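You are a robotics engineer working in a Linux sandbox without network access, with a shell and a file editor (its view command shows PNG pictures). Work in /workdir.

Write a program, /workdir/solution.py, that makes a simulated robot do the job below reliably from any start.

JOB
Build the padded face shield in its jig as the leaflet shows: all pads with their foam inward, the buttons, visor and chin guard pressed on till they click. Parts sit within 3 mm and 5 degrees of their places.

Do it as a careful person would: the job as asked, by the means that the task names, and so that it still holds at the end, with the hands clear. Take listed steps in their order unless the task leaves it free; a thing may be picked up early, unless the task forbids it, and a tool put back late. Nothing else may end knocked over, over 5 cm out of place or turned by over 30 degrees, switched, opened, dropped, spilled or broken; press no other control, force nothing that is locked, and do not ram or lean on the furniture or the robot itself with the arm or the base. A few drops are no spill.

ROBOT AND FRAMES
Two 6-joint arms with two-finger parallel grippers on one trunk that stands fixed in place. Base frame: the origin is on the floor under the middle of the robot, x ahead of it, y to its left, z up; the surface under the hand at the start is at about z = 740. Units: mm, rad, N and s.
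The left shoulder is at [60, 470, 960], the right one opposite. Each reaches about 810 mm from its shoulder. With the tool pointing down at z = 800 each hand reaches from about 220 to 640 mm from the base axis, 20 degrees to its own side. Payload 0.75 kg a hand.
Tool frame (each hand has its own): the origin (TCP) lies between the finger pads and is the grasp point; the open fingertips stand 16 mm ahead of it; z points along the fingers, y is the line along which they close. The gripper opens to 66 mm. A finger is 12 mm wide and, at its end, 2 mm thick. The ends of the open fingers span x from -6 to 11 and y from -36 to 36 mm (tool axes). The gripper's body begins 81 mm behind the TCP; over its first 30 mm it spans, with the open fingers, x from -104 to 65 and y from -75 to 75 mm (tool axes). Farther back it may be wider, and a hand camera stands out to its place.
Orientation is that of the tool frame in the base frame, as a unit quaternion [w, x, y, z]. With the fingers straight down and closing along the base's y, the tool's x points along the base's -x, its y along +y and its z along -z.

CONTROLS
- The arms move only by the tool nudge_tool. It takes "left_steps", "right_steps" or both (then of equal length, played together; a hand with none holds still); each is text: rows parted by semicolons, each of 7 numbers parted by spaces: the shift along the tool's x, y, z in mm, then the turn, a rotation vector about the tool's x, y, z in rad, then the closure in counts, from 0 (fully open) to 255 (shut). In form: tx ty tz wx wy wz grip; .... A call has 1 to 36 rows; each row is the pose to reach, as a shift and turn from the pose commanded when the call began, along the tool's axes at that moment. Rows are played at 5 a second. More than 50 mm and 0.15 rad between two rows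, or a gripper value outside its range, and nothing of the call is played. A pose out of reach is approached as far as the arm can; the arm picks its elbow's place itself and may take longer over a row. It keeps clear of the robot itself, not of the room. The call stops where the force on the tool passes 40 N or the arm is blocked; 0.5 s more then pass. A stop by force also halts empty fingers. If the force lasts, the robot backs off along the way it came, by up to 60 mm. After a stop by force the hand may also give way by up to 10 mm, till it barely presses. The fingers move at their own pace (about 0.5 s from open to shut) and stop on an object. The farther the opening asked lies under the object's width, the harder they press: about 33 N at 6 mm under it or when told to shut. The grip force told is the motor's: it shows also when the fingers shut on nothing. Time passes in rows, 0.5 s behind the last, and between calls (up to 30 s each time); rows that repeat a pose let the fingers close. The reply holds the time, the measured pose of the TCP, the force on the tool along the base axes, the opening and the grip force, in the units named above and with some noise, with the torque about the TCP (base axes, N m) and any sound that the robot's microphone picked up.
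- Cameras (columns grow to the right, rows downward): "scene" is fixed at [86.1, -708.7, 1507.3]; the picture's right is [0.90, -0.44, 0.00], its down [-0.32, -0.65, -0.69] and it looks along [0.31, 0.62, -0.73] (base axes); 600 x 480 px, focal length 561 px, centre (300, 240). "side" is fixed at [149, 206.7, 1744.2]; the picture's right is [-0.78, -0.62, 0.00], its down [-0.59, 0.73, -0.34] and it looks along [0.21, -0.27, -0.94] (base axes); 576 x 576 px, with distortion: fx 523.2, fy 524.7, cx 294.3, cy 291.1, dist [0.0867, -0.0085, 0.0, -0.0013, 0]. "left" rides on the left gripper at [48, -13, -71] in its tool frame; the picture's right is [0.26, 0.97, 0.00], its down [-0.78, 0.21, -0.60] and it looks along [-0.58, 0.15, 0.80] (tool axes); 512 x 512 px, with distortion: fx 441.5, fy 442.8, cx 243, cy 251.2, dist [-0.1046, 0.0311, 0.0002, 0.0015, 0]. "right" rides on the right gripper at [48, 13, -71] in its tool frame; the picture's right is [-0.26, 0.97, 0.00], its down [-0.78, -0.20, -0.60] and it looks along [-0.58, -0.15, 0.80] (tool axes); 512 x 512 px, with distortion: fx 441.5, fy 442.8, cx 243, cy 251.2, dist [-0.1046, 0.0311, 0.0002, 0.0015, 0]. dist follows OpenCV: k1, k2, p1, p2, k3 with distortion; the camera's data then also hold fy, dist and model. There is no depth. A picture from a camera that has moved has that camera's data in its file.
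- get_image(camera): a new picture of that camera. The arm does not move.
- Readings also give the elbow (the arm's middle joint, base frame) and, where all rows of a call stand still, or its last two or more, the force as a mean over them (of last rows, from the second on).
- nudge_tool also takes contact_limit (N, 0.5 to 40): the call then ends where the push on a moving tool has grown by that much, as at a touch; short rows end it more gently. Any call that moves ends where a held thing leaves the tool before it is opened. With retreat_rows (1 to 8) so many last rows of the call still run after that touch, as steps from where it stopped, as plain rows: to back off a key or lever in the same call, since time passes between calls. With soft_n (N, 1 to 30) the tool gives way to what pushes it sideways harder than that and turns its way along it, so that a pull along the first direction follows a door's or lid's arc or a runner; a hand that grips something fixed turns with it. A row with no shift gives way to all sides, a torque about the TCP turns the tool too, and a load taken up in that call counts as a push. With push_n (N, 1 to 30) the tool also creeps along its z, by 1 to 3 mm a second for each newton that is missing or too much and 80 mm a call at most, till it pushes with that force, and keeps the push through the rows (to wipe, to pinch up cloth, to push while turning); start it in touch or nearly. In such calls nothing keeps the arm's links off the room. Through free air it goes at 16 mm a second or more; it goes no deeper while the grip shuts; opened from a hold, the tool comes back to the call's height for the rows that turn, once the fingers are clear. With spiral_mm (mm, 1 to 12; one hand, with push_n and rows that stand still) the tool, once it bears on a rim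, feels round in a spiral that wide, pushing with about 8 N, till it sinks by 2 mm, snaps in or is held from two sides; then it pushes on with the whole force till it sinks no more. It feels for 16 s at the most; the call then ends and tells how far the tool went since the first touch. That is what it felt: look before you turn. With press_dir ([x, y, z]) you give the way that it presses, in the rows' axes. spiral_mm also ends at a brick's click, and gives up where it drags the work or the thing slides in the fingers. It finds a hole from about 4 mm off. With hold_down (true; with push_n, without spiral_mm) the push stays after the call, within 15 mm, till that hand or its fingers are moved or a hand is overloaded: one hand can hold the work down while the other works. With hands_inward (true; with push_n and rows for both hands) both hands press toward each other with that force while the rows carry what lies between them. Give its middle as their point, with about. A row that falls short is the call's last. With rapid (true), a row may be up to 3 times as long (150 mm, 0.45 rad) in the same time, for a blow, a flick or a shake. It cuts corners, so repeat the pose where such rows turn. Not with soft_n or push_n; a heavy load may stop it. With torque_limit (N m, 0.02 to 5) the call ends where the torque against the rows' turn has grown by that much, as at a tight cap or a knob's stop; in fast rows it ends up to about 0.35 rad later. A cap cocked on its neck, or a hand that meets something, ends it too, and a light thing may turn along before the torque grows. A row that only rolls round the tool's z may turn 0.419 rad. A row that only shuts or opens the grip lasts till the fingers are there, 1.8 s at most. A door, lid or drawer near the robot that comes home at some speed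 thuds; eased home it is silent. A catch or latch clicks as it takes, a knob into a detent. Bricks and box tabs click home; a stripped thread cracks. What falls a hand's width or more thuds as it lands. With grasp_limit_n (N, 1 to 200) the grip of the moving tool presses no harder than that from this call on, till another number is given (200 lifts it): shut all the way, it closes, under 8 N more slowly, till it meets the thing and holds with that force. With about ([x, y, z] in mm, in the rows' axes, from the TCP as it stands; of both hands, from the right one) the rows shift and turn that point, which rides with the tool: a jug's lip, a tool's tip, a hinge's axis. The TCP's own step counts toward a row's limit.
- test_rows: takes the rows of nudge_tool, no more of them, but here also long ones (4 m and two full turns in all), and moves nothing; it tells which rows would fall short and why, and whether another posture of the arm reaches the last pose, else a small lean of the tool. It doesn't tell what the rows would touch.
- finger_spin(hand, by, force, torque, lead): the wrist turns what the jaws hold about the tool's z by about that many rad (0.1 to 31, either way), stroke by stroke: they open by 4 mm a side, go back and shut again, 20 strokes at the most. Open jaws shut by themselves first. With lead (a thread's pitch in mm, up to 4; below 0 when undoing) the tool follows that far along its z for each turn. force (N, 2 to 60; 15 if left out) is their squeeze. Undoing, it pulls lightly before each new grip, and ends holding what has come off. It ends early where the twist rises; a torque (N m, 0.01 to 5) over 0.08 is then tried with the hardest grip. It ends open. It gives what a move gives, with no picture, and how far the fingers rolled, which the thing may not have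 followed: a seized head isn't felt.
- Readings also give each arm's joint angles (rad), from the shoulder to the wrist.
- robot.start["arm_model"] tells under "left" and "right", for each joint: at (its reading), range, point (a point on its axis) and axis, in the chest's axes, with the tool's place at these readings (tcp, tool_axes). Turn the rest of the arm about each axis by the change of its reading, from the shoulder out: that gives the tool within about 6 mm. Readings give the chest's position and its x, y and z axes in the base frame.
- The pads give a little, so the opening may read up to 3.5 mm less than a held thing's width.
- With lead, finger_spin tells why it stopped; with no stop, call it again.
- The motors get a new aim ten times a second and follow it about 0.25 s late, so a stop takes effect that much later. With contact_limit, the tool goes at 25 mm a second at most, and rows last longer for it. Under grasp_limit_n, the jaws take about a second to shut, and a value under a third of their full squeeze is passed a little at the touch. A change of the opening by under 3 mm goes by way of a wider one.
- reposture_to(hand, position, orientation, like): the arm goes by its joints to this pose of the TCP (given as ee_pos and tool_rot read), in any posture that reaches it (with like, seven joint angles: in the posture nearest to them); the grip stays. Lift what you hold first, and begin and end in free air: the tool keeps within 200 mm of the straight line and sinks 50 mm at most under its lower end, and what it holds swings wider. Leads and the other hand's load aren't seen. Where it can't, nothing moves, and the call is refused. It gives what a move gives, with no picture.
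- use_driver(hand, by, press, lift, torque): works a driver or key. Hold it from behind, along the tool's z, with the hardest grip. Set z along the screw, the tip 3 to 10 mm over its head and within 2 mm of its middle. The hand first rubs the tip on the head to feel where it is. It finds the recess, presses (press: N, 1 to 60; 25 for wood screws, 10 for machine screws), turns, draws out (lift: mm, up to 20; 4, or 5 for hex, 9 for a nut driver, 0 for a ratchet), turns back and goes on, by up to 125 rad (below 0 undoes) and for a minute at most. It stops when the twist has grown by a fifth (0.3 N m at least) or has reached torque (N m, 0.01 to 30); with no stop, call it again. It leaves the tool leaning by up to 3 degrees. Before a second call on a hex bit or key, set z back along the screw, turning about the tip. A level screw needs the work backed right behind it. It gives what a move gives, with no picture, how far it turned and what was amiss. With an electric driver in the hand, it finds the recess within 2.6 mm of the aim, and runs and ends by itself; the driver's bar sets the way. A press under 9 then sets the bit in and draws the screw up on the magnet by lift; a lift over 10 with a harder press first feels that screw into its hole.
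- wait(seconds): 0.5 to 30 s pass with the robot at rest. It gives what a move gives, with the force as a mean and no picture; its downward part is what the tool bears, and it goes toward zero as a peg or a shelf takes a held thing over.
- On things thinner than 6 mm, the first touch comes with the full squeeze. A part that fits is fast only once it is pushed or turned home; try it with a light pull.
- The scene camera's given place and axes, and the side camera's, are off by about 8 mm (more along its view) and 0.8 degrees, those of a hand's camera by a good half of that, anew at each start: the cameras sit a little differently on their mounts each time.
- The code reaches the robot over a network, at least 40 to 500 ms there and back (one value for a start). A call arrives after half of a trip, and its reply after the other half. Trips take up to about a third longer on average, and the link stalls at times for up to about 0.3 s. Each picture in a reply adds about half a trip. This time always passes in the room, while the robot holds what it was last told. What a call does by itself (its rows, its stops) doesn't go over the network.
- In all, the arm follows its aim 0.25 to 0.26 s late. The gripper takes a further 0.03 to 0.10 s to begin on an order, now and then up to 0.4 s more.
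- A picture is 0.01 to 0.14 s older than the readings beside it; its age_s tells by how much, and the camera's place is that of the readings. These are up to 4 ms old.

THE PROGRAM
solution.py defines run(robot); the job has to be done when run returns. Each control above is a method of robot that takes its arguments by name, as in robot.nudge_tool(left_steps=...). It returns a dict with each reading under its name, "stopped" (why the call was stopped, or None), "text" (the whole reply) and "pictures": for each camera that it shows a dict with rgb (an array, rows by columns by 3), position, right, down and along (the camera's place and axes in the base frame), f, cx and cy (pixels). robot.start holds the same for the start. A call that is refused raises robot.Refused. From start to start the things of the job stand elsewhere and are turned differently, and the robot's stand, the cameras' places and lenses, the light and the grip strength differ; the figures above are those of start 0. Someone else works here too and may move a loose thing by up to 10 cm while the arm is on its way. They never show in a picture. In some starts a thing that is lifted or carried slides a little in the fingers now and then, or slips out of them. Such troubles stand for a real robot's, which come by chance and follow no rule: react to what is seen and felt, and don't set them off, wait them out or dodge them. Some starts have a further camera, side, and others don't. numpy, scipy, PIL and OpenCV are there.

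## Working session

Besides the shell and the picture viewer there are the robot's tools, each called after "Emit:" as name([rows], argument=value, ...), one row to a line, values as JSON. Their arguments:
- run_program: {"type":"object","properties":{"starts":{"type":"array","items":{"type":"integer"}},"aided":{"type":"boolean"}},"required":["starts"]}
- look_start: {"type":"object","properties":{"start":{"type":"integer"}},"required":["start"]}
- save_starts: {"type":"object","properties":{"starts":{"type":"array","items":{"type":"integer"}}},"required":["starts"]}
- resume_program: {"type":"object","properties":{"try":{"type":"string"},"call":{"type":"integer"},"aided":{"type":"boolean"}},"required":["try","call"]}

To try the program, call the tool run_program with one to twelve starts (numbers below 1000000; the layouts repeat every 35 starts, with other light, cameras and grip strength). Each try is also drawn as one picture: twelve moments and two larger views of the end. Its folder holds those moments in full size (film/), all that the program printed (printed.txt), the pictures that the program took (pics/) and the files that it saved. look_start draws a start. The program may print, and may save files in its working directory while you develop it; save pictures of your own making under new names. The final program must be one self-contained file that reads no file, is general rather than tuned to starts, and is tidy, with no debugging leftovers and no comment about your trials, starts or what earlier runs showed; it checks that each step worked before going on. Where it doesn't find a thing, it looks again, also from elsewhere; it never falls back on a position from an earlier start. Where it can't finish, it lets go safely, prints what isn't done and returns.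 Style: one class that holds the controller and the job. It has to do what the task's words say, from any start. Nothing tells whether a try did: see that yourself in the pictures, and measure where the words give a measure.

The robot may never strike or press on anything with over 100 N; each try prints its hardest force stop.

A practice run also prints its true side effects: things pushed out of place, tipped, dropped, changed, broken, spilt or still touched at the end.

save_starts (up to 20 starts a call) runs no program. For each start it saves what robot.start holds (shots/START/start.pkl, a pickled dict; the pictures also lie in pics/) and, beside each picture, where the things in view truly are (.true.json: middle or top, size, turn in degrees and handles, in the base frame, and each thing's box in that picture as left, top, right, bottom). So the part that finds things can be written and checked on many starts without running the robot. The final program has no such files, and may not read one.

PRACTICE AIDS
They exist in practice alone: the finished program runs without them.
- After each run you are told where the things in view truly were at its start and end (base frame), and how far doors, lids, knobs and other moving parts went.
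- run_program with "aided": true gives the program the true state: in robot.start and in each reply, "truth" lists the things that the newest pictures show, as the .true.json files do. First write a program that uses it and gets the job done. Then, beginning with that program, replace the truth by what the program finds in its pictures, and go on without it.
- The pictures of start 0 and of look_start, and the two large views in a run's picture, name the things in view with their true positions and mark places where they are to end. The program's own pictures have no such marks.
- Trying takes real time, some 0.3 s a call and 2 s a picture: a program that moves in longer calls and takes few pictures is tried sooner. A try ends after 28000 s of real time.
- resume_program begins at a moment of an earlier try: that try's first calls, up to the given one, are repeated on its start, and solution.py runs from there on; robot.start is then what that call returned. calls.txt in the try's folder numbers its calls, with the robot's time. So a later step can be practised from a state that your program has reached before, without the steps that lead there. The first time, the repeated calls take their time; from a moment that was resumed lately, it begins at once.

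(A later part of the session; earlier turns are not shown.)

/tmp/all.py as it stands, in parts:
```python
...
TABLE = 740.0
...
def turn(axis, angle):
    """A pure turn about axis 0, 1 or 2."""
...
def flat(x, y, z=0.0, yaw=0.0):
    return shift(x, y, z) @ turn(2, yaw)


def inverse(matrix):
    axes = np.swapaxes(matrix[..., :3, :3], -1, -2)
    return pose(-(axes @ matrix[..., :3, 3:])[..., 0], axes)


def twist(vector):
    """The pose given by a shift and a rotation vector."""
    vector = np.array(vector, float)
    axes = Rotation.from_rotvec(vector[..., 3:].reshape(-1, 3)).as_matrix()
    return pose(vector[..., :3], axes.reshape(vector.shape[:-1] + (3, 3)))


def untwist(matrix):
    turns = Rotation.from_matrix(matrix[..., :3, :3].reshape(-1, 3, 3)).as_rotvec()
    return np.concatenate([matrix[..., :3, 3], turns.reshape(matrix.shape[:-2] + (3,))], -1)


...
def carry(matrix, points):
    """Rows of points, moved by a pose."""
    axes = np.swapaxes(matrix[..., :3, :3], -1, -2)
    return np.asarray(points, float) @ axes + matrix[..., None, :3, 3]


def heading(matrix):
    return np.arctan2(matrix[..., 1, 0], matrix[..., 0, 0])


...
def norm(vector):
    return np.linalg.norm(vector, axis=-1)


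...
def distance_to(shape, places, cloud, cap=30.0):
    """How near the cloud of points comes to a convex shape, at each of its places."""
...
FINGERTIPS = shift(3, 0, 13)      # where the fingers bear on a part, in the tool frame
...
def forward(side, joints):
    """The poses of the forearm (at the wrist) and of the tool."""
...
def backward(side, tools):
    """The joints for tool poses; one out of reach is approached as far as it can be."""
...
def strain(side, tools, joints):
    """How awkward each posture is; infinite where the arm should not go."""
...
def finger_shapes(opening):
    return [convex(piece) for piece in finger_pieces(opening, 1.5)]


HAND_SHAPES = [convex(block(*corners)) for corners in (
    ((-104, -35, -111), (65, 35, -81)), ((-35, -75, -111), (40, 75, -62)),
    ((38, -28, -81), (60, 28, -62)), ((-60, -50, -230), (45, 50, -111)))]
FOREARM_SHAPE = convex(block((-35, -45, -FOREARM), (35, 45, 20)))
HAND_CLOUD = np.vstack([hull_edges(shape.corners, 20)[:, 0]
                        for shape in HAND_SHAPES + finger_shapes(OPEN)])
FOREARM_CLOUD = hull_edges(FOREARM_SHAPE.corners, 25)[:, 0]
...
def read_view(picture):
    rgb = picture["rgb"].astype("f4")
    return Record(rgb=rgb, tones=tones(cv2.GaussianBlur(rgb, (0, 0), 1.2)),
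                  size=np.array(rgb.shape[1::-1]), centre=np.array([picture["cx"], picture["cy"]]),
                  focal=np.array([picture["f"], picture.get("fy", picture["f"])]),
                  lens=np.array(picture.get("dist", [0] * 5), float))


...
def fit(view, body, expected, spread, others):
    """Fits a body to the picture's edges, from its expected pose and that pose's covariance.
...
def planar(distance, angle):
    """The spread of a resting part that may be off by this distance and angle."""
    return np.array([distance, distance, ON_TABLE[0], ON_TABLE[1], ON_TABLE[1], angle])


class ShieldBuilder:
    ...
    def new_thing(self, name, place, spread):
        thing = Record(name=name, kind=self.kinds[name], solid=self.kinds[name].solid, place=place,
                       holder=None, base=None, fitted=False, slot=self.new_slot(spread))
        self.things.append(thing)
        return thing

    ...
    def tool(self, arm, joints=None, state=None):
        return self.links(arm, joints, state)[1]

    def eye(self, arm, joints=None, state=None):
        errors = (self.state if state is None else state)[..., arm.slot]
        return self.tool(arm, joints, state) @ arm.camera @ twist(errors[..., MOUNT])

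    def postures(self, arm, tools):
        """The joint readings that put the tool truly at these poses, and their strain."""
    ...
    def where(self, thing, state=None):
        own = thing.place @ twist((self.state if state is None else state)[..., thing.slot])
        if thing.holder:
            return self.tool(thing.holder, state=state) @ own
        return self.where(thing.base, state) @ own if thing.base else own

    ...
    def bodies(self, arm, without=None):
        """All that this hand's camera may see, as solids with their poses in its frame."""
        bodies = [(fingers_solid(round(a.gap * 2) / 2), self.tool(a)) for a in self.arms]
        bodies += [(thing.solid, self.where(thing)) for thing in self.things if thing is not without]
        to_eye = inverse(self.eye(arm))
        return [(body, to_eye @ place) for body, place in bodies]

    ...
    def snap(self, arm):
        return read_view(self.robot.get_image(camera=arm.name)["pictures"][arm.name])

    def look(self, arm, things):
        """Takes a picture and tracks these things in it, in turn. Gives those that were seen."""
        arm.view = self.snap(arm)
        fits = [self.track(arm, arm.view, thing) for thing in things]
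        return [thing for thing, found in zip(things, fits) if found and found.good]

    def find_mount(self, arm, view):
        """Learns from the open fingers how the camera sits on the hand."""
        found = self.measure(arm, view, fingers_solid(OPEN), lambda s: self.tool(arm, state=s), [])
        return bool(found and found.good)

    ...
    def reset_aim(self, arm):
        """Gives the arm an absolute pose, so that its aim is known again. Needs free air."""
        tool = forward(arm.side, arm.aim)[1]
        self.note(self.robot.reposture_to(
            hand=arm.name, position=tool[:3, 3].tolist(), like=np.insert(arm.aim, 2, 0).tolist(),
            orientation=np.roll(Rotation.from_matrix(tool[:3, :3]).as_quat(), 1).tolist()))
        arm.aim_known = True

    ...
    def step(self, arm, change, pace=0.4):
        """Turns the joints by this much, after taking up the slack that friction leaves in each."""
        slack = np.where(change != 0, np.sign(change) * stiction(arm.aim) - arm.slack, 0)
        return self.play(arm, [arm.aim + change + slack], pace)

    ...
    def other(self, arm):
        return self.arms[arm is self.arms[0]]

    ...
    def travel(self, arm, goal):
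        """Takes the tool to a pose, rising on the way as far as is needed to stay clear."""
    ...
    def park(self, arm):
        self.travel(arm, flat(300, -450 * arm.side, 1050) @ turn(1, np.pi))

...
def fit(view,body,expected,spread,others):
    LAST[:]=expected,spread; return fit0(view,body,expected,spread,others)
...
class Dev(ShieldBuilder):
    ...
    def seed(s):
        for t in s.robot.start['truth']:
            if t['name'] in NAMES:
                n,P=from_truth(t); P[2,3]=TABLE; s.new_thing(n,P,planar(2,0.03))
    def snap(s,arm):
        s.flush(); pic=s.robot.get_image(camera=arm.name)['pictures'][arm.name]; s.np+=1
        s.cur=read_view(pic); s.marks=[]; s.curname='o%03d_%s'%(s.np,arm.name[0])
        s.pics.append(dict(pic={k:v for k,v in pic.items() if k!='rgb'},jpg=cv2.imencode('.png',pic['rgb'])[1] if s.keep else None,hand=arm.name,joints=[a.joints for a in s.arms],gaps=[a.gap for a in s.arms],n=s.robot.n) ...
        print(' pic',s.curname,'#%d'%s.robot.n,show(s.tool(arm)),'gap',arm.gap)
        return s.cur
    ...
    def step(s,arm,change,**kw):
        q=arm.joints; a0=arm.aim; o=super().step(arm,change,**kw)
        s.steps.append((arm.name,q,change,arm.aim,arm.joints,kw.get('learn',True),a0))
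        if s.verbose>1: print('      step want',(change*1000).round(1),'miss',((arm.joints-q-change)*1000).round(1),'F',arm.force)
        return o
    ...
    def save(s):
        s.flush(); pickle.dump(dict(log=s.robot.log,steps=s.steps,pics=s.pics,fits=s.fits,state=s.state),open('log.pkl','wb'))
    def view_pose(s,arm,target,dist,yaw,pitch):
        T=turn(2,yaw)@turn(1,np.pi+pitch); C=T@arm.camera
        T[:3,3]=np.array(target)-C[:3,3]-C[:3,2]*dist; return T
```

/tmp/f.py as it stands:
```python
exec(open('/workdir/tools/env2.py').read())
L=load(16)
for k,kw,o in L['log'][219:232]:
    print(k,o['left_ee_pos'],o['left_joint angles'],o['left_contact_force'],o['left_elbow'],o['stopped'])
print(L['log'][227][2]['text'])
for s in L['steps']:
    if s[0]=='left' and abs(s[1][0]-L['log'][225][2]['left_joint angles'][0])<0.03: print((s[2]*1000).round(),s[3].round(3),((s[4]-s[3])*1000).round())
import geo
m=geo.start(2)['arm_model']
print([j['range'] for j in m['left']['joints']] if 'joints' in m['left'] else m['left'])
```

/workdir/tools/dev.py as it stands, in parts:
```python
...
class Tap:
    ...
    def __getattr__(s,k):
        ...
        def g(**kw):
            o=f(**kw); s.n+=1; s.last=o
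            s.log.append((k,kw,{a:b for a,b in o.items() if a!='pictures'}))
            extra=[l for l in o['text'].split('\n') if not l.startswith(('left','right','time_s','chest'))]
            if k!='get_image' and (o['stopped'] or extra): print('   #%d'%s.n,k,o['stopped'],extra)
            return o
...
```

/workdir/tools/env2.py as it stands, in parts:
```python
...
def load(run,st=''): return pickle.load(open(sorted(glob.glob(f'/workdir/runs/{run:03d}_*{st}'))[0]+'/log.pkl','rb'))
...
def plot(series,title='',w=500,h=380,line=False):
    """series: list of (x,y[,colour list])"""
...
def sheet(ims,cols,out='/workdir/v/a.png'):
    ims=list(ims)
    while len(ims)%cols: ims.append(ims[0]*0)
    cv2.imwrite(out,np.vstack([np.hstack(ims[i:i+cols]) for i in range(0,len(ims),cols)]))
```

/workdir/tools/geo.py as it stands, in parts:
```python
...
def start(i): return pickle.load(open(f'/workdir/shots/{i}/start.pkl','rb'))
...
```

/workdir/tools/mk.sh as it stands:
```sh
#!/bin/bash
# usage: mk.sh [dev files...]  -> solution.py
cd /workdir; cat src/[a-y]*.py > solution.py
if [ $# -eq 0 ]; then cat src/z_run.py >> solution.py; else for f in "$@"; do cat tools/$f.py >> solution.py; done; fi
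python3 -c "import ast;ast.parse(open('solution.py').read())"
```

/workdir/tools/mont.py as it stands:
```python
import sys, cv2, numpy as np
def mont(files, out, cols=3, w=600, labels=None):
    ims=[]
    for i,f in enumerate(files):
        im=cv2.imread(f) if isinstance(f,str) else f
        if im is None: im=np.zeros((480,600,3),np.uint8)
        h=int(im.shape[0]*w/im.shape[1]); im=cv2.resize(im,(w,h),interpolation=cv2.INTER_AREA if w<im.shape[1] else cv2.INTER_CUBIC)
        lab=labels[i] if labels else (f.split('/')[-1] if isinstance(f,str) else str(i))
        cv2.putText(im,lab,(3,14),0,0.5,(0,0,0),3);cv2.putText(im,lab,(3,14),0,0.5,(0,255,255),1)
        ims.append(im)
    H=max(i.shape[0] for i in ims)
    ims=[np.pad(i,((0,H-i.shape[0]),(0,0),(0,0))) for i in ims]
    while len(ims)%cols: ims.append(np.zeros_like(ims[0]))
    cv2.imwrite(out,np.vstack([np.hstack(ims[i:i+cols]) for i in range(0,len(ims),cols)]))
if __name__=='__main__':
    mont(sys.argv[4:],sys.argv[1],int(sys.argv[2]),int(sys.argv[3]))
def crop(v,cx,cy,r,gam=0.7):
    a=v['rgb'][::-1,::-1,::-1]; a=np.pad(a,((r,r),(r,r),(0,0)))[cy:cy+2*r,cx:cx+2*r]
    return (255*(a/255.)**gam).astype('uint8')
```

View /workdir/v/a.png

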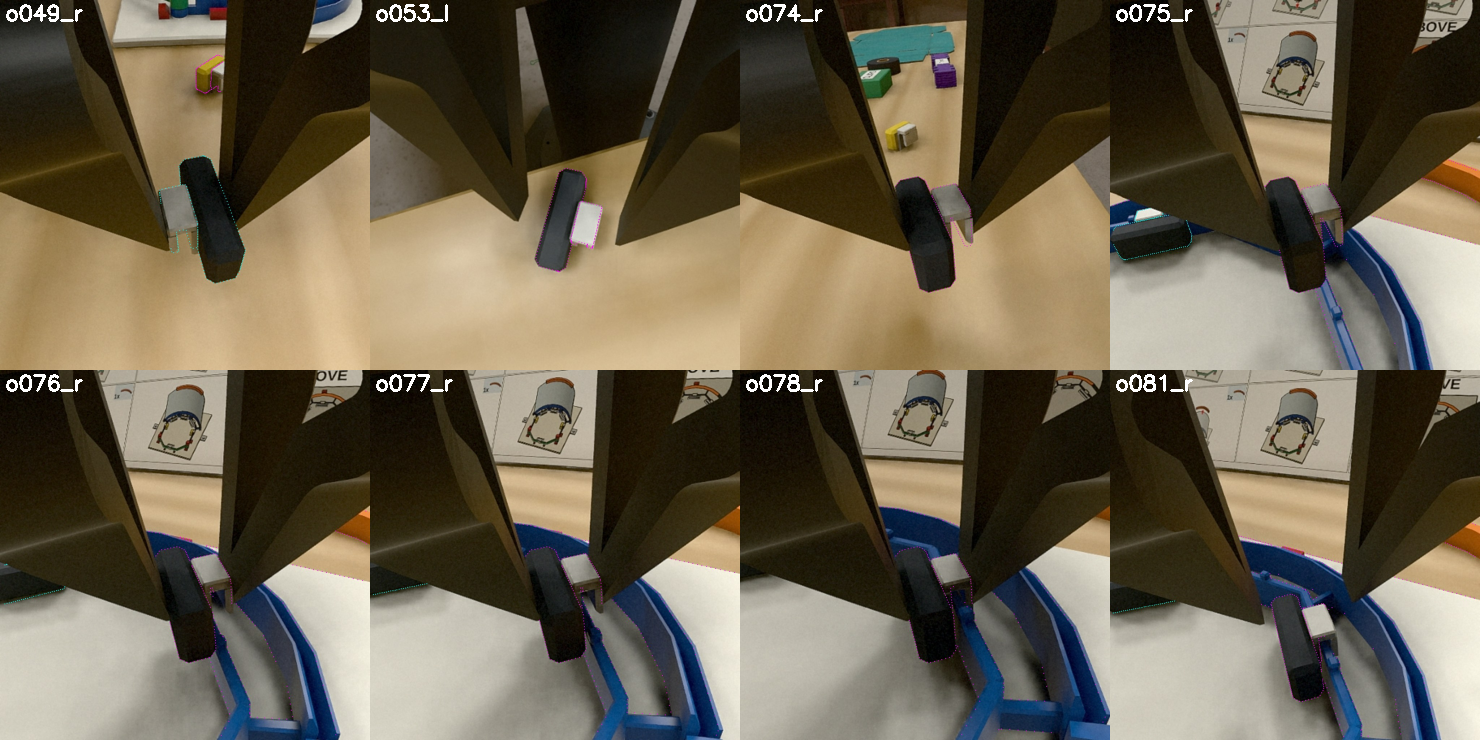

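```bash
cd /workdir; sed -i 's/for k,kw,o in L\[.log.\]\[219:232\]:/for k,kw,o in L["log"][219:232]:\n  if k!="get_image":/' /tmp/f.py; python3 /tmp/f.py
```

```text
nudge_tool [249.5, -93.2, 801.1] [1.328, 0.866, 0.0, 1.121, -0.312, 0.913, -2.183] [-3.9, 13.6, 3.3] [124.0, 211.1, 1109.0] None
nudge_tool [252.9, -94.7, 787.9] [1.328, 0.895, 0.0, 1.114, -0.342, 0.89, -2.152] [-3.3, 14.4, 6.2] [125.0, 205.9, 1101.1] None
nudge_tool [252.8, -94.5, 786.5] [1.328, 0.899, 0.0, 1.11, -0.337, 0.895, -2.154] [-2.9, 14.6, 7.5] [124.9, 205.9, 1100.2] None
nudge_tool [252.9, -93.9, 785.6] [1.326, 0.902, 0.0, 1.107, -0.333, 0.902, -2.154] [-3.3, 10.3, 10.2] [125.8, 205.9, 1099.2] None
nudge_tool [252.9, -93.9, 785.5] [1.326, 0.902, 0.0, 1.107, -0.332, 0.902, -2.154] [-1.7, 9.7, 9.2] [125.8, 205.9, 1099.2] None
nudge_tool [252.8, -93.9, 785.5] [1.326, 0.902, 0.0, 1.105, -0.332, 0.902, -2.154] [-1.9, 8.2, 10.1] [125.8, 205.9, 1099.2] None
nudge_tool [252.8, -93.9, 785.5] [1.326, 0.902, 0.0, 1.105, -0.332, 0.902, -2.155] [-1.3, 8.1, 9.3] [125.8, 205.9, 1099.2] None
nudge_tool [252.8, -93.9, 785.4] [1.326, 0.902, 0.0, 1.105, -0.332, 0.902, -2.155] [-1.9, 8.1, 10.8] [125.8, 205.9, 1099.2] None
nudge_tool [252.8, -94.0, 785.4] [1.326, 0.902, 0.0, 1.105, -0.332, 0.902, -2.155] [-1.5, 8.5, 9.8] [125.8, 205.9, 1099.2] None
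nudge_tool [252.7, -93.4, 785.0] [1.325, 0.902, 0.0, 1.105, -0.325, 0.902, -2.157] [0.0, -0.4, 8.8] [125.8, 205.9, 1099.2] None
nudge_tool [254.2, -93.0, 826.5] [1.323, 0.834, 0.0, 1.089, -0.307, 0.979, -2.182] [2.2, -6.3, -7.3] [124.1, 215.9, 1117.0] None
time_s: 260.1
left_ee_pos: [252.8, -93.9, 785.4]
left_tool_rot: [0.048, 0.951, -0.251, 0.174]
left_contact_force: [-1.9, 8.1, 10.8]
left_torque: [0.27, 0.88, -0.27]
left_finger_gap: 29.9
left_grip_force: 0.2
left_joint angles: [1.326, 0.902, 0.0, 1.105, -0.332, 0.902, -2.155]
left_elbow: [125.8, 205.9, 1099.2]
left hand out of reach, approached as far as the arm can: row 1 (row 1: the arm would meet the robot's body; short by 11.0 mm and 0.0 rad)
right_ee_pos: [297.3, -451.1, 1054.6]
right_tool_rot: [-0.023, -0.008, 1.0, 0.006]
right_contact_force: [3.7, 0.7, 0.5]
right_torque: [-0.02, -0.13, -0.03]
right_finger_gap: 27.3
right_grip_force: 0.0
right_joint angles: [0.066, -0.37, 0.0, 1.963, 0.016, 1.592, 0.051]
right_elbow: [6.8, -473.1, 1261.0]
left joints allow a turn about the tool's z of: [0.0, -1.047]
chest position: [-0.0, 0.0, 960.0]
chest axes: [[1.0, 0.0, 0.0], [0.0, 1.0, 0.0], [0.0, 0.0, 1.0]]
[ -0.  33.  -0. -26. -26.  42.] [ 1.32  0.89  1.1  -0.34  0.89 -2.15] [ 3.  1. 15.  2.  1. -5.]
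[-0.  7. -0.  6.  5. -0.] [ 1.32  0.9   1.1  -0.33  0.9  -2.15] [ 3. -1. 11. -4. -5. -7.]
[-0.  4. -0.  2.  5. -0.] [ 1.32  0.91  1.1  -0.33  0.91 -2.15] [ 1. -3.  8. -3. -3. -7.]
[ -0.  22.   0.   1. -18.   8.] [ 1.33  0.9   1.11 -0.33  0.9  -2.15] [0. 0. 0. 0. 0. 0.]
[ -0.  23.   0.  -0. -18.   9.] [ 1.33  0.9   1.1  -0.33  0.9  -2.15] [0. 0. 0. 0. 0. 0.]
[ -0.  26.   0.   1. -18.   9.] [ 1.33  0.9   1.1  -0.33  0.9  -2.15] [0. 0. 0. 0. 0. 0.]
[ -0.  40.   0.  -3. -32.  16.] [ 1.33  0.9   1.1  -0.33  0.9  -2.15] [0. 0. 0. 0. 0. 0.]
[ -0.  40.   0.  -3. -32.  16.] [ 1.33  0.9   1.1  -0.33  0.9  -2.15] [0. 0. 0. 0. 0. 0.]
{'at': [0.90373, 0.26965, 0.0, 1.33448, 0.00314, 1.55247, 0.89937], 'range': [[-3.05433, 3.05433], [-1.81514, 1.22173], [0.0, 0.0], [0.03491, 3.10669], [-3.05433, 3.05433], [-1.8326, 2.19911], [-3.05433, 3.05433]], 'point': [[60.0, 470.0, -48.0], [60.0, 470.0, 0.0], [60.0, 470.0, 0.0], [145.0, 362.1, 273.3], [268.6, 205.1, 266.6], [330.5, 126.6, 263.3], [329.2, 127.6, 158.6]], 'axis': [[0.0, 0.0, -1.0], [0.7856, 0.6187, 0.0], [0.0, 0.0, 0.0], [0.7856, 0.6187, 0.0], [-0.6183, 0.7852, 0.0334], [0.7856, 0.6188, -0.0031], [0.0117, -0.01, 0.9999]], 'slides': [False, False, False, False, False, False, False], 'tcp': [328.2, 128.6, 63.6], 'tool_axes': [[-0.9999, 0.0034, 0.011], [0.0035, 0.9999, 0.0099], [-0.0109, 0.01, -0.9999]]}
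```

```bash
cd /workdir; cat > tools/x5.py <<'E'
def run(robot):
    b=Dev(robot); R=[]; rng=np.random.default_rng(1)
    try:
        L,Rt=b.arms
        for a in b.arms: b.reset_aim(a)
        def probe(A,sampler,n,tag):
            T0=forward(A.side,A.aim)[1]
            for i in range(n):
                while True:
                    T=sampler(); q=backward(A.side,T)
                    if np.isfinite(strain(A.side,T,q)) and abs(q[5]-A.aim[5])<2.2 and norm(untwist(inverse(T0)@T)[3:])<2.6: break
                o=robot.test_rows(**{A.name+'_steps':' '.join('%.4f'%v for v in untwist(inverse(T0)@T))+' 0'})
                R.append((tag,A.name,q,b.other(A).joints,o['text']))
                if i<3: print(o['text'])
        def lean(): return twist(np.r_[0,0,0,rng.normal(0,0.3,2),0])
        b.park(Rt)
        probe(L,lambda:flat(rng.uniform(190,330),rng.uniform(-180,250),rng.uniform(750,950),rng.uniform(-3.2,3.2))@turn(1,np.pi)@lean(),400,'body')
        b.park(L); b.travel(Rt,flat(524,-45,930,np.radians(-139))@turn(1,np.pi+0.64))
        b.travel(L,flat(400,300,1000,2.5)@turn(1,np.pi))
        probe(L,lambda:flat(rng.uniform(280,600),rng.uniform(-50,200),rng.uniform(800,1050),rng.uniform(-3.2,3.2))@turn(1,np.pi)@lean(),400,'arm')
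    finally: b.save(); pickle.dump(R,open('R.pkl','wb'))
E
tools/mk.sh dev x5
```

```text
(no output)
```

Emit:
run_program(starts=[2], aided=true)

```text
start 2: the program ran to its end; ended at 183 s after 808 calls; force stops 0; side effects: none; picture: runs/017_start2/film.png
truly, at the start (base frame, mm): shield frame middle [361.0, 318.0, 753.0], turned -173.0 degrees; back strap middle [602.0, 263.0, 747.0], turned -157.0 degrees; wide pad middle [393.0, -267.0, 749.0], turned 103.0 degrees; wide pad middle [546.0, -312.0, 749.0], turned -154.0 degrees; wide pad middle [434.0, -364.0, 749.0], turned 175.0 degrees; wide pad middle [320.0, -200.0, 749.0], turned 105.0 degrees; temple pad middle [416.0, -134.0, 749.0], turned -134.0 degrees; temple pad middle [352.0, -360.0, 749.0], turned 53.0 degrees; strap button middle [250.0, -16.0, 746.0], turned 155.0 degrees; strap button middle [466.0, -140.0, 746.0], turned 55.0 degrees; shield visor middle [668.0, -247.0, 820.0], turned -83.0 degrees; chin guard middle [630.0, -50.0, 747.0], turned -117.0 degrees; clip packet middle [410.0, -530.0, 751.0], turned -95.0 degrees; ear saver bundle middle [320.0, -580.0, 750.0], turned -86.0 degrees; pad packet middle [510.0, -590.0, 751.0], turned -95.0 degrees
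truly, at the end (base frame, mm): shield frame middle [361.0, 318.0, 753.0], turned -173.0 degrees; back strap middle [602.0, 263.0, 747.0], turned -157.0 degrees; wide pad middle [393.0, -267.0, 749.0], turned 103.0 degrees; wide pad middle [546.0, -312.0, 749.0], turned -154.0 degrees; wide pad middle [434.0, -364.0, 749.0], turned 175.0 degrees; wide pad middle [320.0, -200.0, 749.0], turned 105.0 degrees; temple pad middle [416.0, -134.0, 749.0], turned -134.0 degrees; temple pad middle [352.0, -360.0, 749.0], turned 53.0 degrees; strap button middle [250.0, -16.0, 746.0], turned 155.0 degrees; strap button middle [466.0, -140.0, 746.0], turned 55.0 degrees; shield visor middle [668.0, -247.0, 820.0], turned -83.0 degrees; chin guard middle [630.0, -50.0, 747.0], turned -117.0 degrees; leaflet middle [805.0, 133.0, 873.0], turned -88.0 degrees
every row is in reach
every row is in reach
every row is in reach
every row is in reach
every row is in reach
every row is in reach
```

```bash
cd /workdir; cat > /tmp/f.py <<'E'
exec(open('/workdir/tools/env2.py').read())
import re,collections
R=pickle.load(open('runs/017_start2/R.pkl','rb'))
print(collections.Counter((r[0],re.sub(r'[0-9.]+','#',r[4])[:150]) for r in R).most_common(12))
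ims=[]
B=[r for r in R if r[0]=='body']; q=np.array([r[2] for r in B]); bad=np.array(['body' in r[4] for r in B])
F,T=forward(-1,q); W=F[:,:3,3]; E=carry(F,[(0,0,-300)])[:,0]
print(bad.sum())
def P(x,y,t): return plot([(x[~bad],y[~bad]),(x[bad],y[bad])],t)
ims+=[P(W[:,0],W[:,1],'wrist xy'),P(W[:,0],W[:,2],'wrist xz'),P(E[:,0],E[:,1],'elbow xy')]
pts=W[:,None]+(E-W)[:,None]*np.linspace(0,1,11)[:,None]
d=norm(pts[...,:2]).min(1); ims+=[P(d,W[:,2],'forearm r')]
B=[r for r in R if r[0]=='arm']; q=np.array([r[2] for r in B]); bad=np.array(['every' not in r[4] for r in B])
F,T=forward(-1,q); F2,T2=forward(1,B[0][3])
cloud=np.vstack([carry(T2,HAND_CLOUD),carry(F2,FOREARM_CLOUD)])
d=np.min([distance_to(s,T,cloud,200) for s in HAND_SHAPES+finger_shapes(66)]+[distance_to(FOREARM_SHAPE,F,cloud,200)],0)
ims+=[P(d,T[:,2,3],'arm dist')]
sheet(ims,3)
E
rm -f v/a.png; python3 /tmp/f.py
```

```text
[(('arm', 'every row is in reach'), 394), (('body', 'every row is in reach'), 338), (('body', "left hand would fall short: row # (row #: the arm would meet the robot's body; short by # mm and # rad; no clear posture reaches the last pose from he"), 62), (('arm', 'left hand would fall short: row # (row #: the arm would meet the other arm; short by # mm and # rad; no clear posture reaches the last pose from here;'), 4), (('arm', 'left hand would fall short: row # (row #: the arm would meet the other arm; short by # mm and # rad; another posture of the arm reaches the last pose)'), 2)]
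62
```

View /workdir/v/a.png

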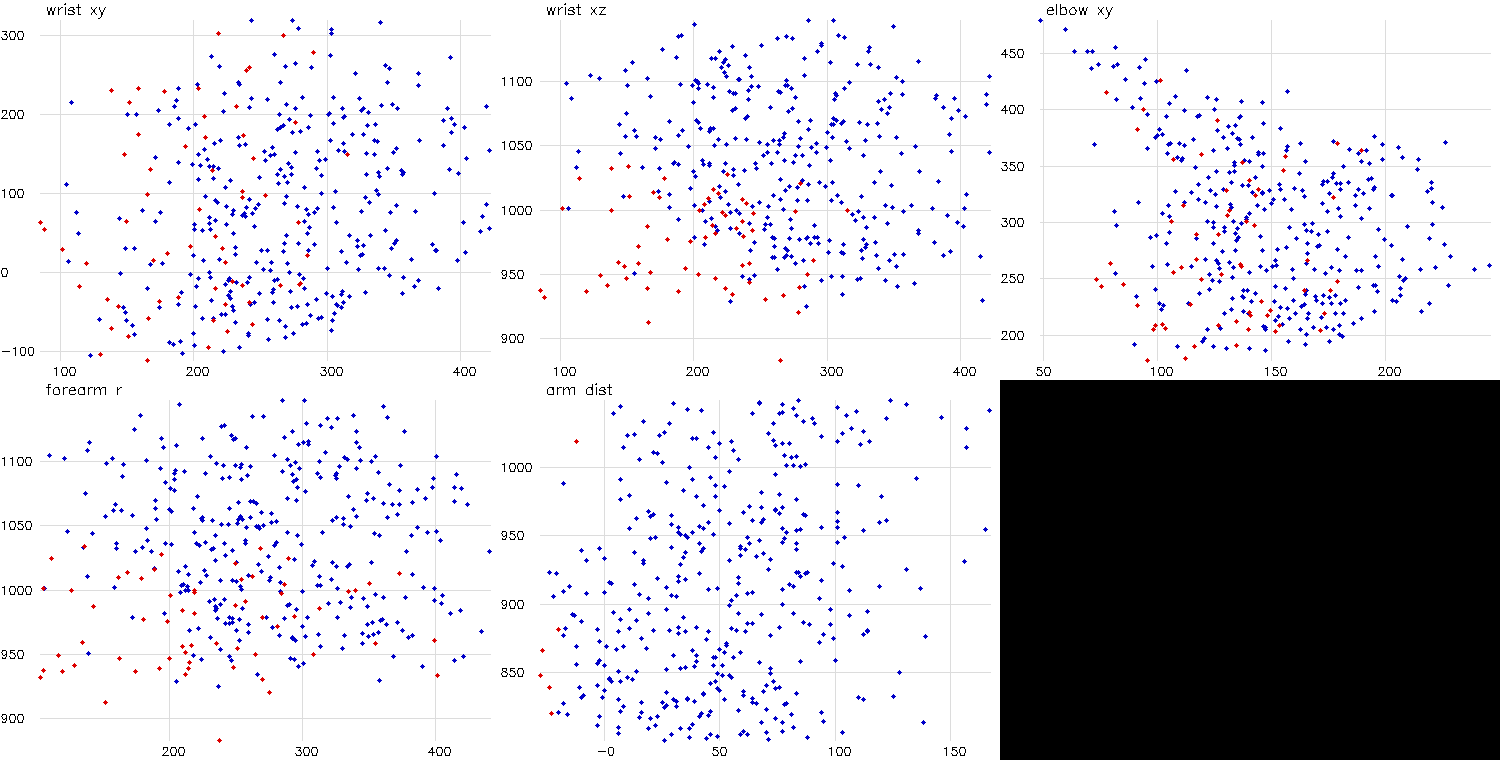

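```bash
cd /workdir; cat > /tmp/f.py <<'E'
exec(open('/workdir/tools/env2.py').read())
import re,collections
R=pickle.load(open('runs/017_start2/R.pkl','rb'))
B=[r for r in R if r[0]=='body']; q=np.array([r[2] for r in B]); bad=np.array(['body' in r[4] for r in B])
short=np.array([float(re.search(r'short by ([0-9.]+)',r[4]).group(1)) if 'short by' in r[4] else 0 for r in B])
F,T=forward(-1,q); C=carry(T,HAND_CLOUD)
res=[]
for X0 in range(120,260,10):
  for Z0 in range(780,960,10):
    d=np.maximum(C[...,0]-X0,C[...,2]-Z0).min(1); res.append((((d<0)!=bad).sum(),X0,Z0))
print(sorted(res)[:8])
_,X0,Z0=min(res); d=np.maximum(C[...,0]-X0,C[...,2]-Z0).min(1)
def P(x,y,t): return plot([(x[~bad],y[~bad]),(x[bad],y[bad])],t)
sheet([P(d,T[:,1,3],'d vs y'),P(T[:,0,3],T[:,2,3],'tcp xz'),P(T[:,0,3],T[:,1,3],'tcp xy'),P(d,short,'short'),P(d,heading(T),'yaw')],3)
E
rm -f v/a.png; python3 /tmp/f.py
```

```text
[(np.int64(12), 180, 830), (np.int64(14), 170, 850), (np.int64(14), 180, 840), (np.int64(16), 170, 830), (np.int64(16), 170, 840), (np.int64(17), 180, 820), (np.int64(17), 190, 810), (np.int64(17), 190, 820)]
```

View /workdir/v/a.png

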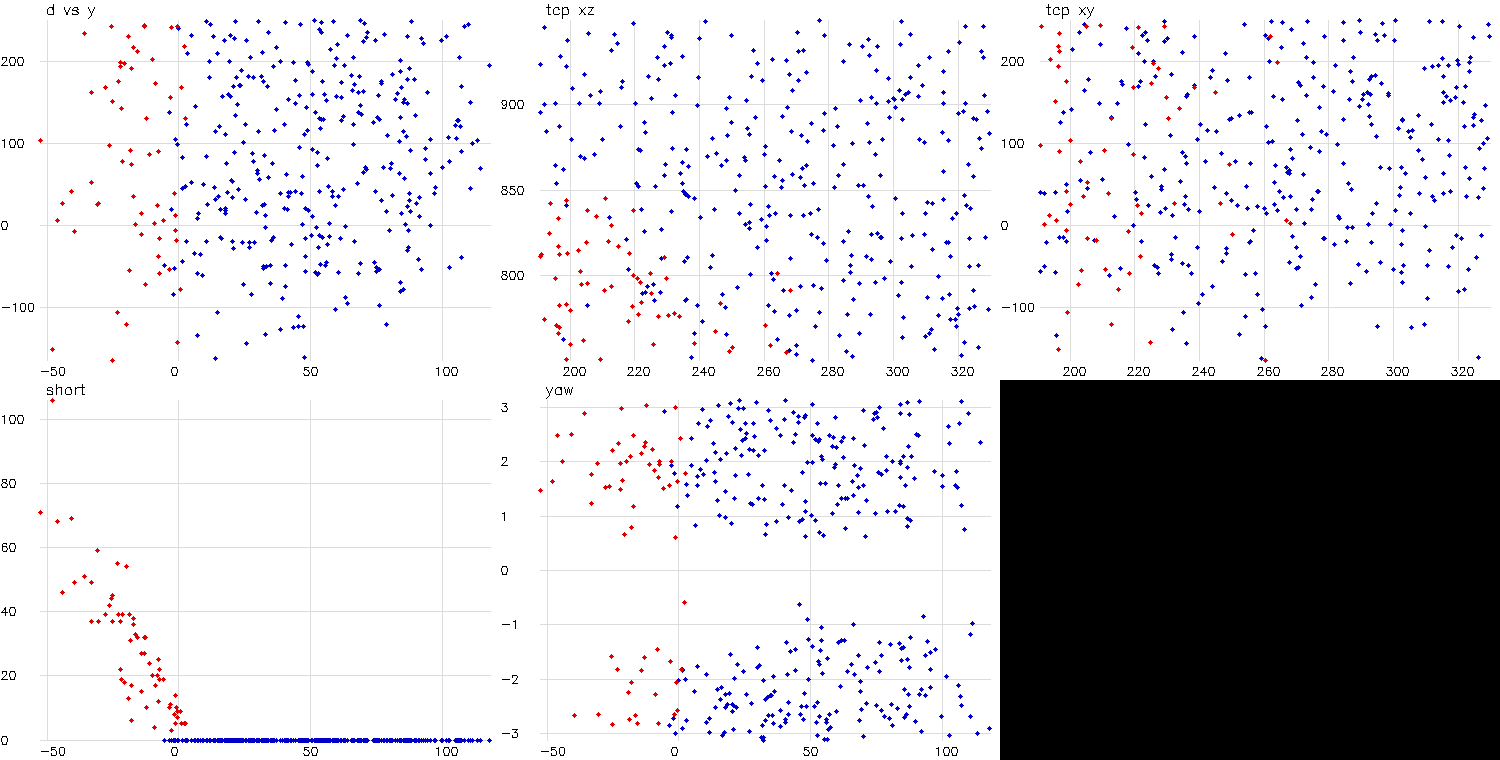

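```bash
cd /workdir; cat > tools/x6.py <<'E'
def run(robot):
    b=Dev(robot); R=[]; b.verbose=0; rng=np.random.default_rng(3)
    try:
        L,Rt=b.arms
        for a in b.arms:
            b.find_mount(a,read_view(robot.start['pictures'][a.name])); b.reset_aim(a)
        b.seed(); b.jig=jig=b.new_thing('jig',flat(462,30,TABLE),planar(4,0.01))
        for A,views in ((L,[((375,50,748),170,-2.2,-0.1),((375,50,748),170,0.9,0.1)]),(Rt,[((375,0,748),170,2.3,-0.2)])):
            b.park(b.other(A))
            T=b.view_pose(A,(440,30-20*A.side,748),300,0.6*A.side,0); b.travel(A,T); b.look(A,[jig]+b.things[:-1])
            for k,v in enumerate(views):
                T=b.view_pose(A,*v); print(b.postures(A,T))
                if not np.isfinite(b.postures(A,T)[1]): continue
                b.travel(A,T); b.look(A,[jig]); q0=A.joints
                for i in range(36):
                    ch=(rng.random(6)<0.5)*(rng.normal(0,1,6)*[.004,.004,.006,.008,.008,.008]-0.5*(A.joints-q0)); a0=A.aim
                    b.step(A,ch); o=b.robot.last; v=b.snap(A)
                    E=inverse(b.eye(A))@b.where(jig)
                    f=fit(v,jig.solid,E,np.diag(np.repeat((1.5,0.01),3)**2),b.bodies(A,jig))
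                    R.append(dict(arm=A.name,k=k,change=ch,a0=a0,aim=A.aim,q=A.joints,seen=E@twist(f.twist),told=f.told,share=f.share,tool=b.tool(A),eye=b.eye(A),jig=b.where(jig),pos=o[A.name+'_ee_pos'],F=A.force))
    finally: b.save(); pickle.dump(R,open('R.pkl','wb'))
E
tools/mk.sh dev x6
```

```text
(no output)
```

Emit:
run_program(starts=[2], aided=true)

```text
start 2: the program ran to its end; ended at 178 s after 231 calls; force stops 0; side effects: none; picture: runs/018_start2/film.png
truly, at the start (base frame, mm): shield frame middle [361.0, 318.0, 753.0], turned -173.0 degrees; back strap middle [602.0, 263.0, 747.0], turned -157.0 degrees; wide pad middle [393.0, -267.0, 749.0], turned 103.0 degrees; wide pad middle [546.0, -312.0, 749.0], turned -154.0 degrees; wide pad middle [434.0, -364.0, 749.0], turned 175.0 degrees; wide pad middle [320.0, -200.0, 749.0], turned 105.0 degrees; temple pad middle [416.0, -134.0, 749.0], turned -134.0 degrees; temple pad middle [352.0, -360.0, 749.0], turned 53.0 degrees; strap button middle [250.0, -16.0, 746.0], turned 155.0 degrees; strap button middle [466.0, -140.0, 746.0], turned 55.0 degrees; shield visor middle [668.0, -247.0, 820.0], turned -83.0 degrees; chin guard middle [630.0, -50.0, 747.0], turned -117.0 degrees; clip packet middle [410.0, -530.0, 751.0], turned -95.0 degrees; ear saver bundle middle [320.0, -580.0, 750.0], turned -86.0 degrees; pad packet middle [510.0, -590.0, 751.0], turned -95.0 degrees
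truly, at the end (base frame, mm): shield frame middle [361.0, 318.0, 753.0], turned -173.0 degrees; back strap middle [602.0, 263.0, 747.0], turned -157.0 degrees; wide pad middle [393.0, -267.0, 749.0], turned 103.0 degrees; wide pad middle [546.0, -312.0, 749.0], turned -154.0 degrees; wide pad middle [434.0, -364.0, 749.0], turned 175.0 degrees; wide pad middle [320.0, -200.0, 749.0], turned 105.0 degrees; temple pad middle [416.0, -134.0, 749.0], turned -134.0 degrees; temple pad middle [352.0, -360.0, 749.0], turned 53.0 degrees; strap button middle [250.0, -16.0, 746.0], turned 155.0 degrees; strap button middle [466.0, -140.0, 746.0], turned 55.0 degrees; shield visor middle [668.0, -247.0, 820.0], turned -83.0 degrees; chin guard middle [630.0, -50.0, 747.0], turned -117.0 degrees; leaflet middle [805.0, 133.0, 873.0], turned -88.0 degrees
array(0.02))
 pic o077_r #159 (407.7 -55.8 800.3 | -0.4 11.2 yaw -48.3) gap 66.1
 pic o078_r #161 (407.4 -57.0 799.9 | -0.5 9.8 yaw -48.0) gap 66.1
 pic o079_r #163 (403.7 -57.8 802.0 | 0.2 9.7 yaw -47.7) gap 66.1
 pic o080_r #165 (404.1 -57.2 799.6 | -0.0 9.8 yaw -48.0) gap 66.1
 pic o081_r #167 (404.8 -57.5 799.0 | 0.1 10.2 yaw -48.5) gap 66.1
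 pic o082_r #169 (406.0 -59.1 798.6 | 0.2 9.9 yaw -49.0) gap 66.1
 pic o083_r #171 (407.0 -57.9 800.3 | -0.2 9.9 yaw -48.0) gap 66.1
 pic o084_r #173 (407.5 -58.3 800.3 | -0.2 9.9 yaw -47.7) gap 66.1
 pic o085_r #175 (406.8 -58.9 799.4 | -0.1 9.9 yaw -47.7) gap 66.1
 pic o086_r #177 (402.5 -61.1 795.6 | 0.9 9.9 yaw -48.4) gap 66.1
 pic o087_r #179 (400.5 -58.7 796.5 | 0.9 10.5 yaw -48.2) gap 66.1
 pic o088_r #181 (400.4 -58.5 796.8 | 0.8 10.5 yaw -48.1) gap 66.1
 pic o089_r #183 (398.5 -58.1 797.1 | 1.2 11.0 yaw -48.4) gap 66.1
 pic o090_r #185 (403.7 -55.6 797.3 | -0.5 10.5 yaw -47.7) gap 66.1
 pic o091_r #187 (403.2 -56.7 798.2 | -0.2 10.4 yaw -47.9) gap 66.1
 pic o092_r #189 (404.9 -55.9 801.1 | -0.4 10.2 yaw -47.9) gap 66.1
 pic o093_r #191 (405.0 -54.4 802.2 | -0.6 10.2 yaw -47.8) gap 66.1
 pic o094_r #193 (403.7 -58.2 798.9 | -0.0 9.6 yaw -47.9) gap 66.1
 pic o095_r #195 (405.0 -57.4 797.0 | -0.1 9.5 yaw -47.8) gap 66.1
 pic o096_r #197 (412.4 -62.1 797.6 | -0.2 9.6 yaw -48.8) gap 66.1
 pic o097_r #199 (405.5 -56.2 798.3 | -0.0 10.3 yaw -48.7) gap 66.1
 pic o098_r #201 (404.7 -60.6 795.1 | 0.6 9.5 yaw -48.3) gap 66.1
 pic o099_r #203 (403.9 -60.5 793.9 | 0.6 9.4 yaw -48.2) gap 66.1
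 pic o100_r #205 (404.1 -58.8 795.0 | 0.3 9.4 yaw -47.8) gap 66.1
 pic o101_r #207 (408.1 -56.5 795.3 | -0.9 9.4 yaw -47.9) gap 66.1
 pic o102_r #209 (407.2 -54.5 796.2 | -0.9 10.8 yaw -48.3) gap 66.1
 pic o103_r #211 (406.4 -56.2 794.3 | -0.6 11.0 yaw -48.5) gap 66.1
 pic o104_r #213 (406.4 -59.0 792.8 | -0.2 10.7 yaw -48.8) gap 66.1
 pic o105_r #215 (405.7 -59.4 798.1 | -0.1 10.7 yaw -48.7) gap 66.1
 pic o106_r #217 (403.8 -55.9 796.3 | -0.3 11.2 yaw -48.9) gap 66.1
 pic o107_r #219 (403.0 -57.5 795.5 | 0.1 10.9 yaw -48.7) gap 66.1
 pic o108_r #221 (403.9 -57.0 798.8 | 0.2 10.8 yaw -48.5) gap 66.1
 pic o109_r #223 (409.9 -62.2 797.8 | 0.1 10.0 yaw -48.6) gap 66.1
 pic o110_r #225 (409.9 -60.0 798.1 | -0.3 10.5 yaw -48.5) gap 66.1
 pic o111_r #227 (409.3 -58.0 798.3 | -0.6 10.8 yaw -48.1) gap 66.1
 pic o112_r #229 (404.8 -54.8 798.2 | -0.5 10.8 yaw -47.6) gap 66.1
 pic o113_r #231 (401.2 -55.0 798.7 | 0.1 11.1 yaw -47.8) gap 66.1
```

```bash
cd /workdir; cat > /tmp/f.py <<'E'
exec(open('/workdir/tools/env2.py').read())
R=pickle.load(open('runs/018_start2/R.pkl','rb'))
c=2*np.pi/4096
q=np.array([r['q'] for r in R]); print('count resid',np.abs(q/c-np.round(q/c)).max(0)*c*1000)
ims=[]
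for arm,k in (('left',0),('left',1),('right',0)):
    S=[r for r in R if r['arm']==arm and r['k']==k]; side=-1 if arm=='left' else 1
    q=np.array([r['q'] for r in S]); aim=np.array([r['aim'] for r in S])
    eye=np.array([r['jig']@inverse(r['seen']) for r in S]); pe=np.array([r['eye'] for r in S]); pt=np.array([r['tool'] for r in S])
    tool=eye@inverse(pe)@pt
    d=(tool@FINGERTIPS)[:,:3,3]-(pt@FINGERTIPS)[:,:3,3]
    dq=backward(side,tool)-backward(side,pt); dq-=dq.mean(0)
    print(arm,k,'share',np.mean([r['share'] for r in S]),'tip err sd',d.std(0),'joint sd',dq.std(0)*1000)
    dirs=np.zeros_like(q)
    for i in range(1,len(q)): dirs[i]=np.where(abs(q[i]-q[i-1])>5e-4,np.sign(q[i]-q[i-1]),dirs[i-1])
    for j in range(6):
        ims.append(plot([(q[:,j]*1000,dq[:,j]*1000,dirs[:,j])],f'{arm}{k} q{j} err vs q',250,220))
    print((np.diff(q,axis=0)[:14]*1000).round().T, '\n',(np.array([r['change'] for r in S])[1:15]*1000).round().T)
sheet(ims,6)
E
rm -f v/a.png; python3 /tmp/f.py
```

```text
count resid [0.74 0.76 0.75 0.77 0.77 0.76]
left 0 share 0.9570698168265588 tip err sd [0.41 0.32 0.35] joint sd [1.01 1.25 1.53 1.67 1.79 1.26]
[[ 10.   2.   0.  -2.  -1.  -2.   0.   2.  -2.  -4.  11.  -5.   0.  12.]
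 [ -4.   0.  -1.   7.   1. -10.  -2.  11.   5.   2.   0.  -7.   0.  -4.]
 [  0.   6.   0.  -2.  -2.  14.  -3.  -2. -18.  11.  -2.   0.   2.   3.]
 [  0.   0.   3.  -1.   0.   5.   0.   0.   2.   0.  -9.   2.   0.   1.]
 [  2.   4.   7.   0.  -6.  -5. -10.   5.  16.   7.   0.   0.  -2. -14.]
 [  4.   0.   0.  -2.  -2.  14.   2.   4.   0. -18.  12.   0.   0.   4.]] 
 [[  9.  -0.  -0.  -2.   0.  -1.  -0.   1.  -2.   0.   5.  -1.  -0.   7.]
 [  0.   0.  -0.   1.   0.  -7.   0.   9.   3.  -0.  -0.  -3.   0.  -1.]
 [  0.   6.  -2.  -1.  -0.  10.  -6.  -0. -18.  15.  -7.   1.   4.  -0.]
 [  0.   0.  -0.  -0.  -0.   3.  -0.  -0.   4.  -1.  -3.  -0.   0.   3.]
 [  5.   1.   0.   0.  -3.   0. -10.   4.  11.   5.   0.  -0.  -0. -12.]
 [  0.   0.   0.   0.   0.  16.  -0.   3.  -0. -12.   4.   0.   0.   0.]]
left 1 share 0.8685420113567544 tip err sd [0.34 0.37 0.47] joint sd [0.6  1.07 1.78 1.29 1.63 1.25]
[[  0.   2.  -9.   0.   9.   2.  -2.   0.  -2.   5.   0.   9.  -5. -12.]
 [  0.   0.   2.   5.   0.   0. -11.  -1.   0.   1.   2.  -7.   0.   4.]
 [  5.   0.  -2. -10.   1.   7.   6.   0.   0.   0.   0.  -9.  -5.   0.]
 [  2.  10. -15.  -4.   0.  -9.  11.   0.   5. -10.  -2.   0.   2.   5.]
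 [  5.   2.   3.   0.  -8.  -2.  -7.   0.   0.   2.   2.   3.   3.   6.]
 [ -5.  -9.   0.  -2.   9.   5.   0.   2.  -4.   9.   2.   3. -14. -15.]] 
 [[  0.   1.  -8.  -0.  10.  -0.  -3.  -0.   0.   4.  -0.  10.  -6.  -9.]
 [  0.   2.  -0.   0.   0.  -0.  -5.  -0.  -0.   1.   0.  -3.   0.   1.]
 [  1.  -0.  -1.  -0.   0.   2.   0.  -0.   0.   0.   0. -15.   0.   1.]
 [ -0.   6. -15.  -0.  -6.   0.   8.   0.   0.  -8.  -2.   3.   0.   3.]
 [  7.   2.   2.  -8.   1.  -0.  -5.  -0.  -0.   2.   0.   4.   6.   0.]
 [ -8.  -5.  -0.   0.   7.   4.  -0.   0.  -3.  14.   0.   0. -15.  -7.]]
right 0 share 0.9927126781298983 tip err sd [0.46 0.44 0.63] joint sd [0.73 1.12 1.44 1.2  1.46 1.33]
[[  4.   0.  -4.  -2.   0.  -1.   0.   3.   2.   0.   0.   0.   0.   0.]
 [ -4.   2.   2.   0.   1.   0.   0.   0.   0.   0.   0.  -1.  -2.  -2.]
 [  0.   5.  -1.   1.  -8.   0.   3.  14.  -2.  -1.   0.   0.   0.  -7.]
 [ -2.   2.   8.  -5.   0.   0.   0.   0.  11.   1.   9.  -9.  -3.  -4.]
 [ 18. -13.   0.   0.   4.   0.   0.   0.   2.   1.   6. -27.   7.   4.]
 [  0.   4.   1.   9. -16.  -7.  -1.  14.  -7.  -2.   2.  -9.   5.   4.]] 
 [[  0.  -0.  -4.  -0.  -1.  -1.  -0.   6.   0.  -0.  -0.  -0.  -0.  -0.]
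 [ -8.   6.   0.  -0.  -0.  -0.   1.  -0.  -0.   0.  -1.  -0.  -0.  -0.]
 [  4.  -0.  -0.   0.  -6.   0.   8.   4.  -2.   3.   2.  -4.   4.  -5.]
 [  1.   0.  14.  -4.   0.   0.  -0.  -1.   8.   0.   6.  -6.  -0.  -7.]
 [  5.  -5.  -0.   0.  -0.   8.  -6.   5.  -0.   1.  -0. -19.   4.   0.]
 [ -0.   4.  -0.   9. -19.  -0.   0.  15. -11.  -0.  -0.  -5.   6.   0.]]
```

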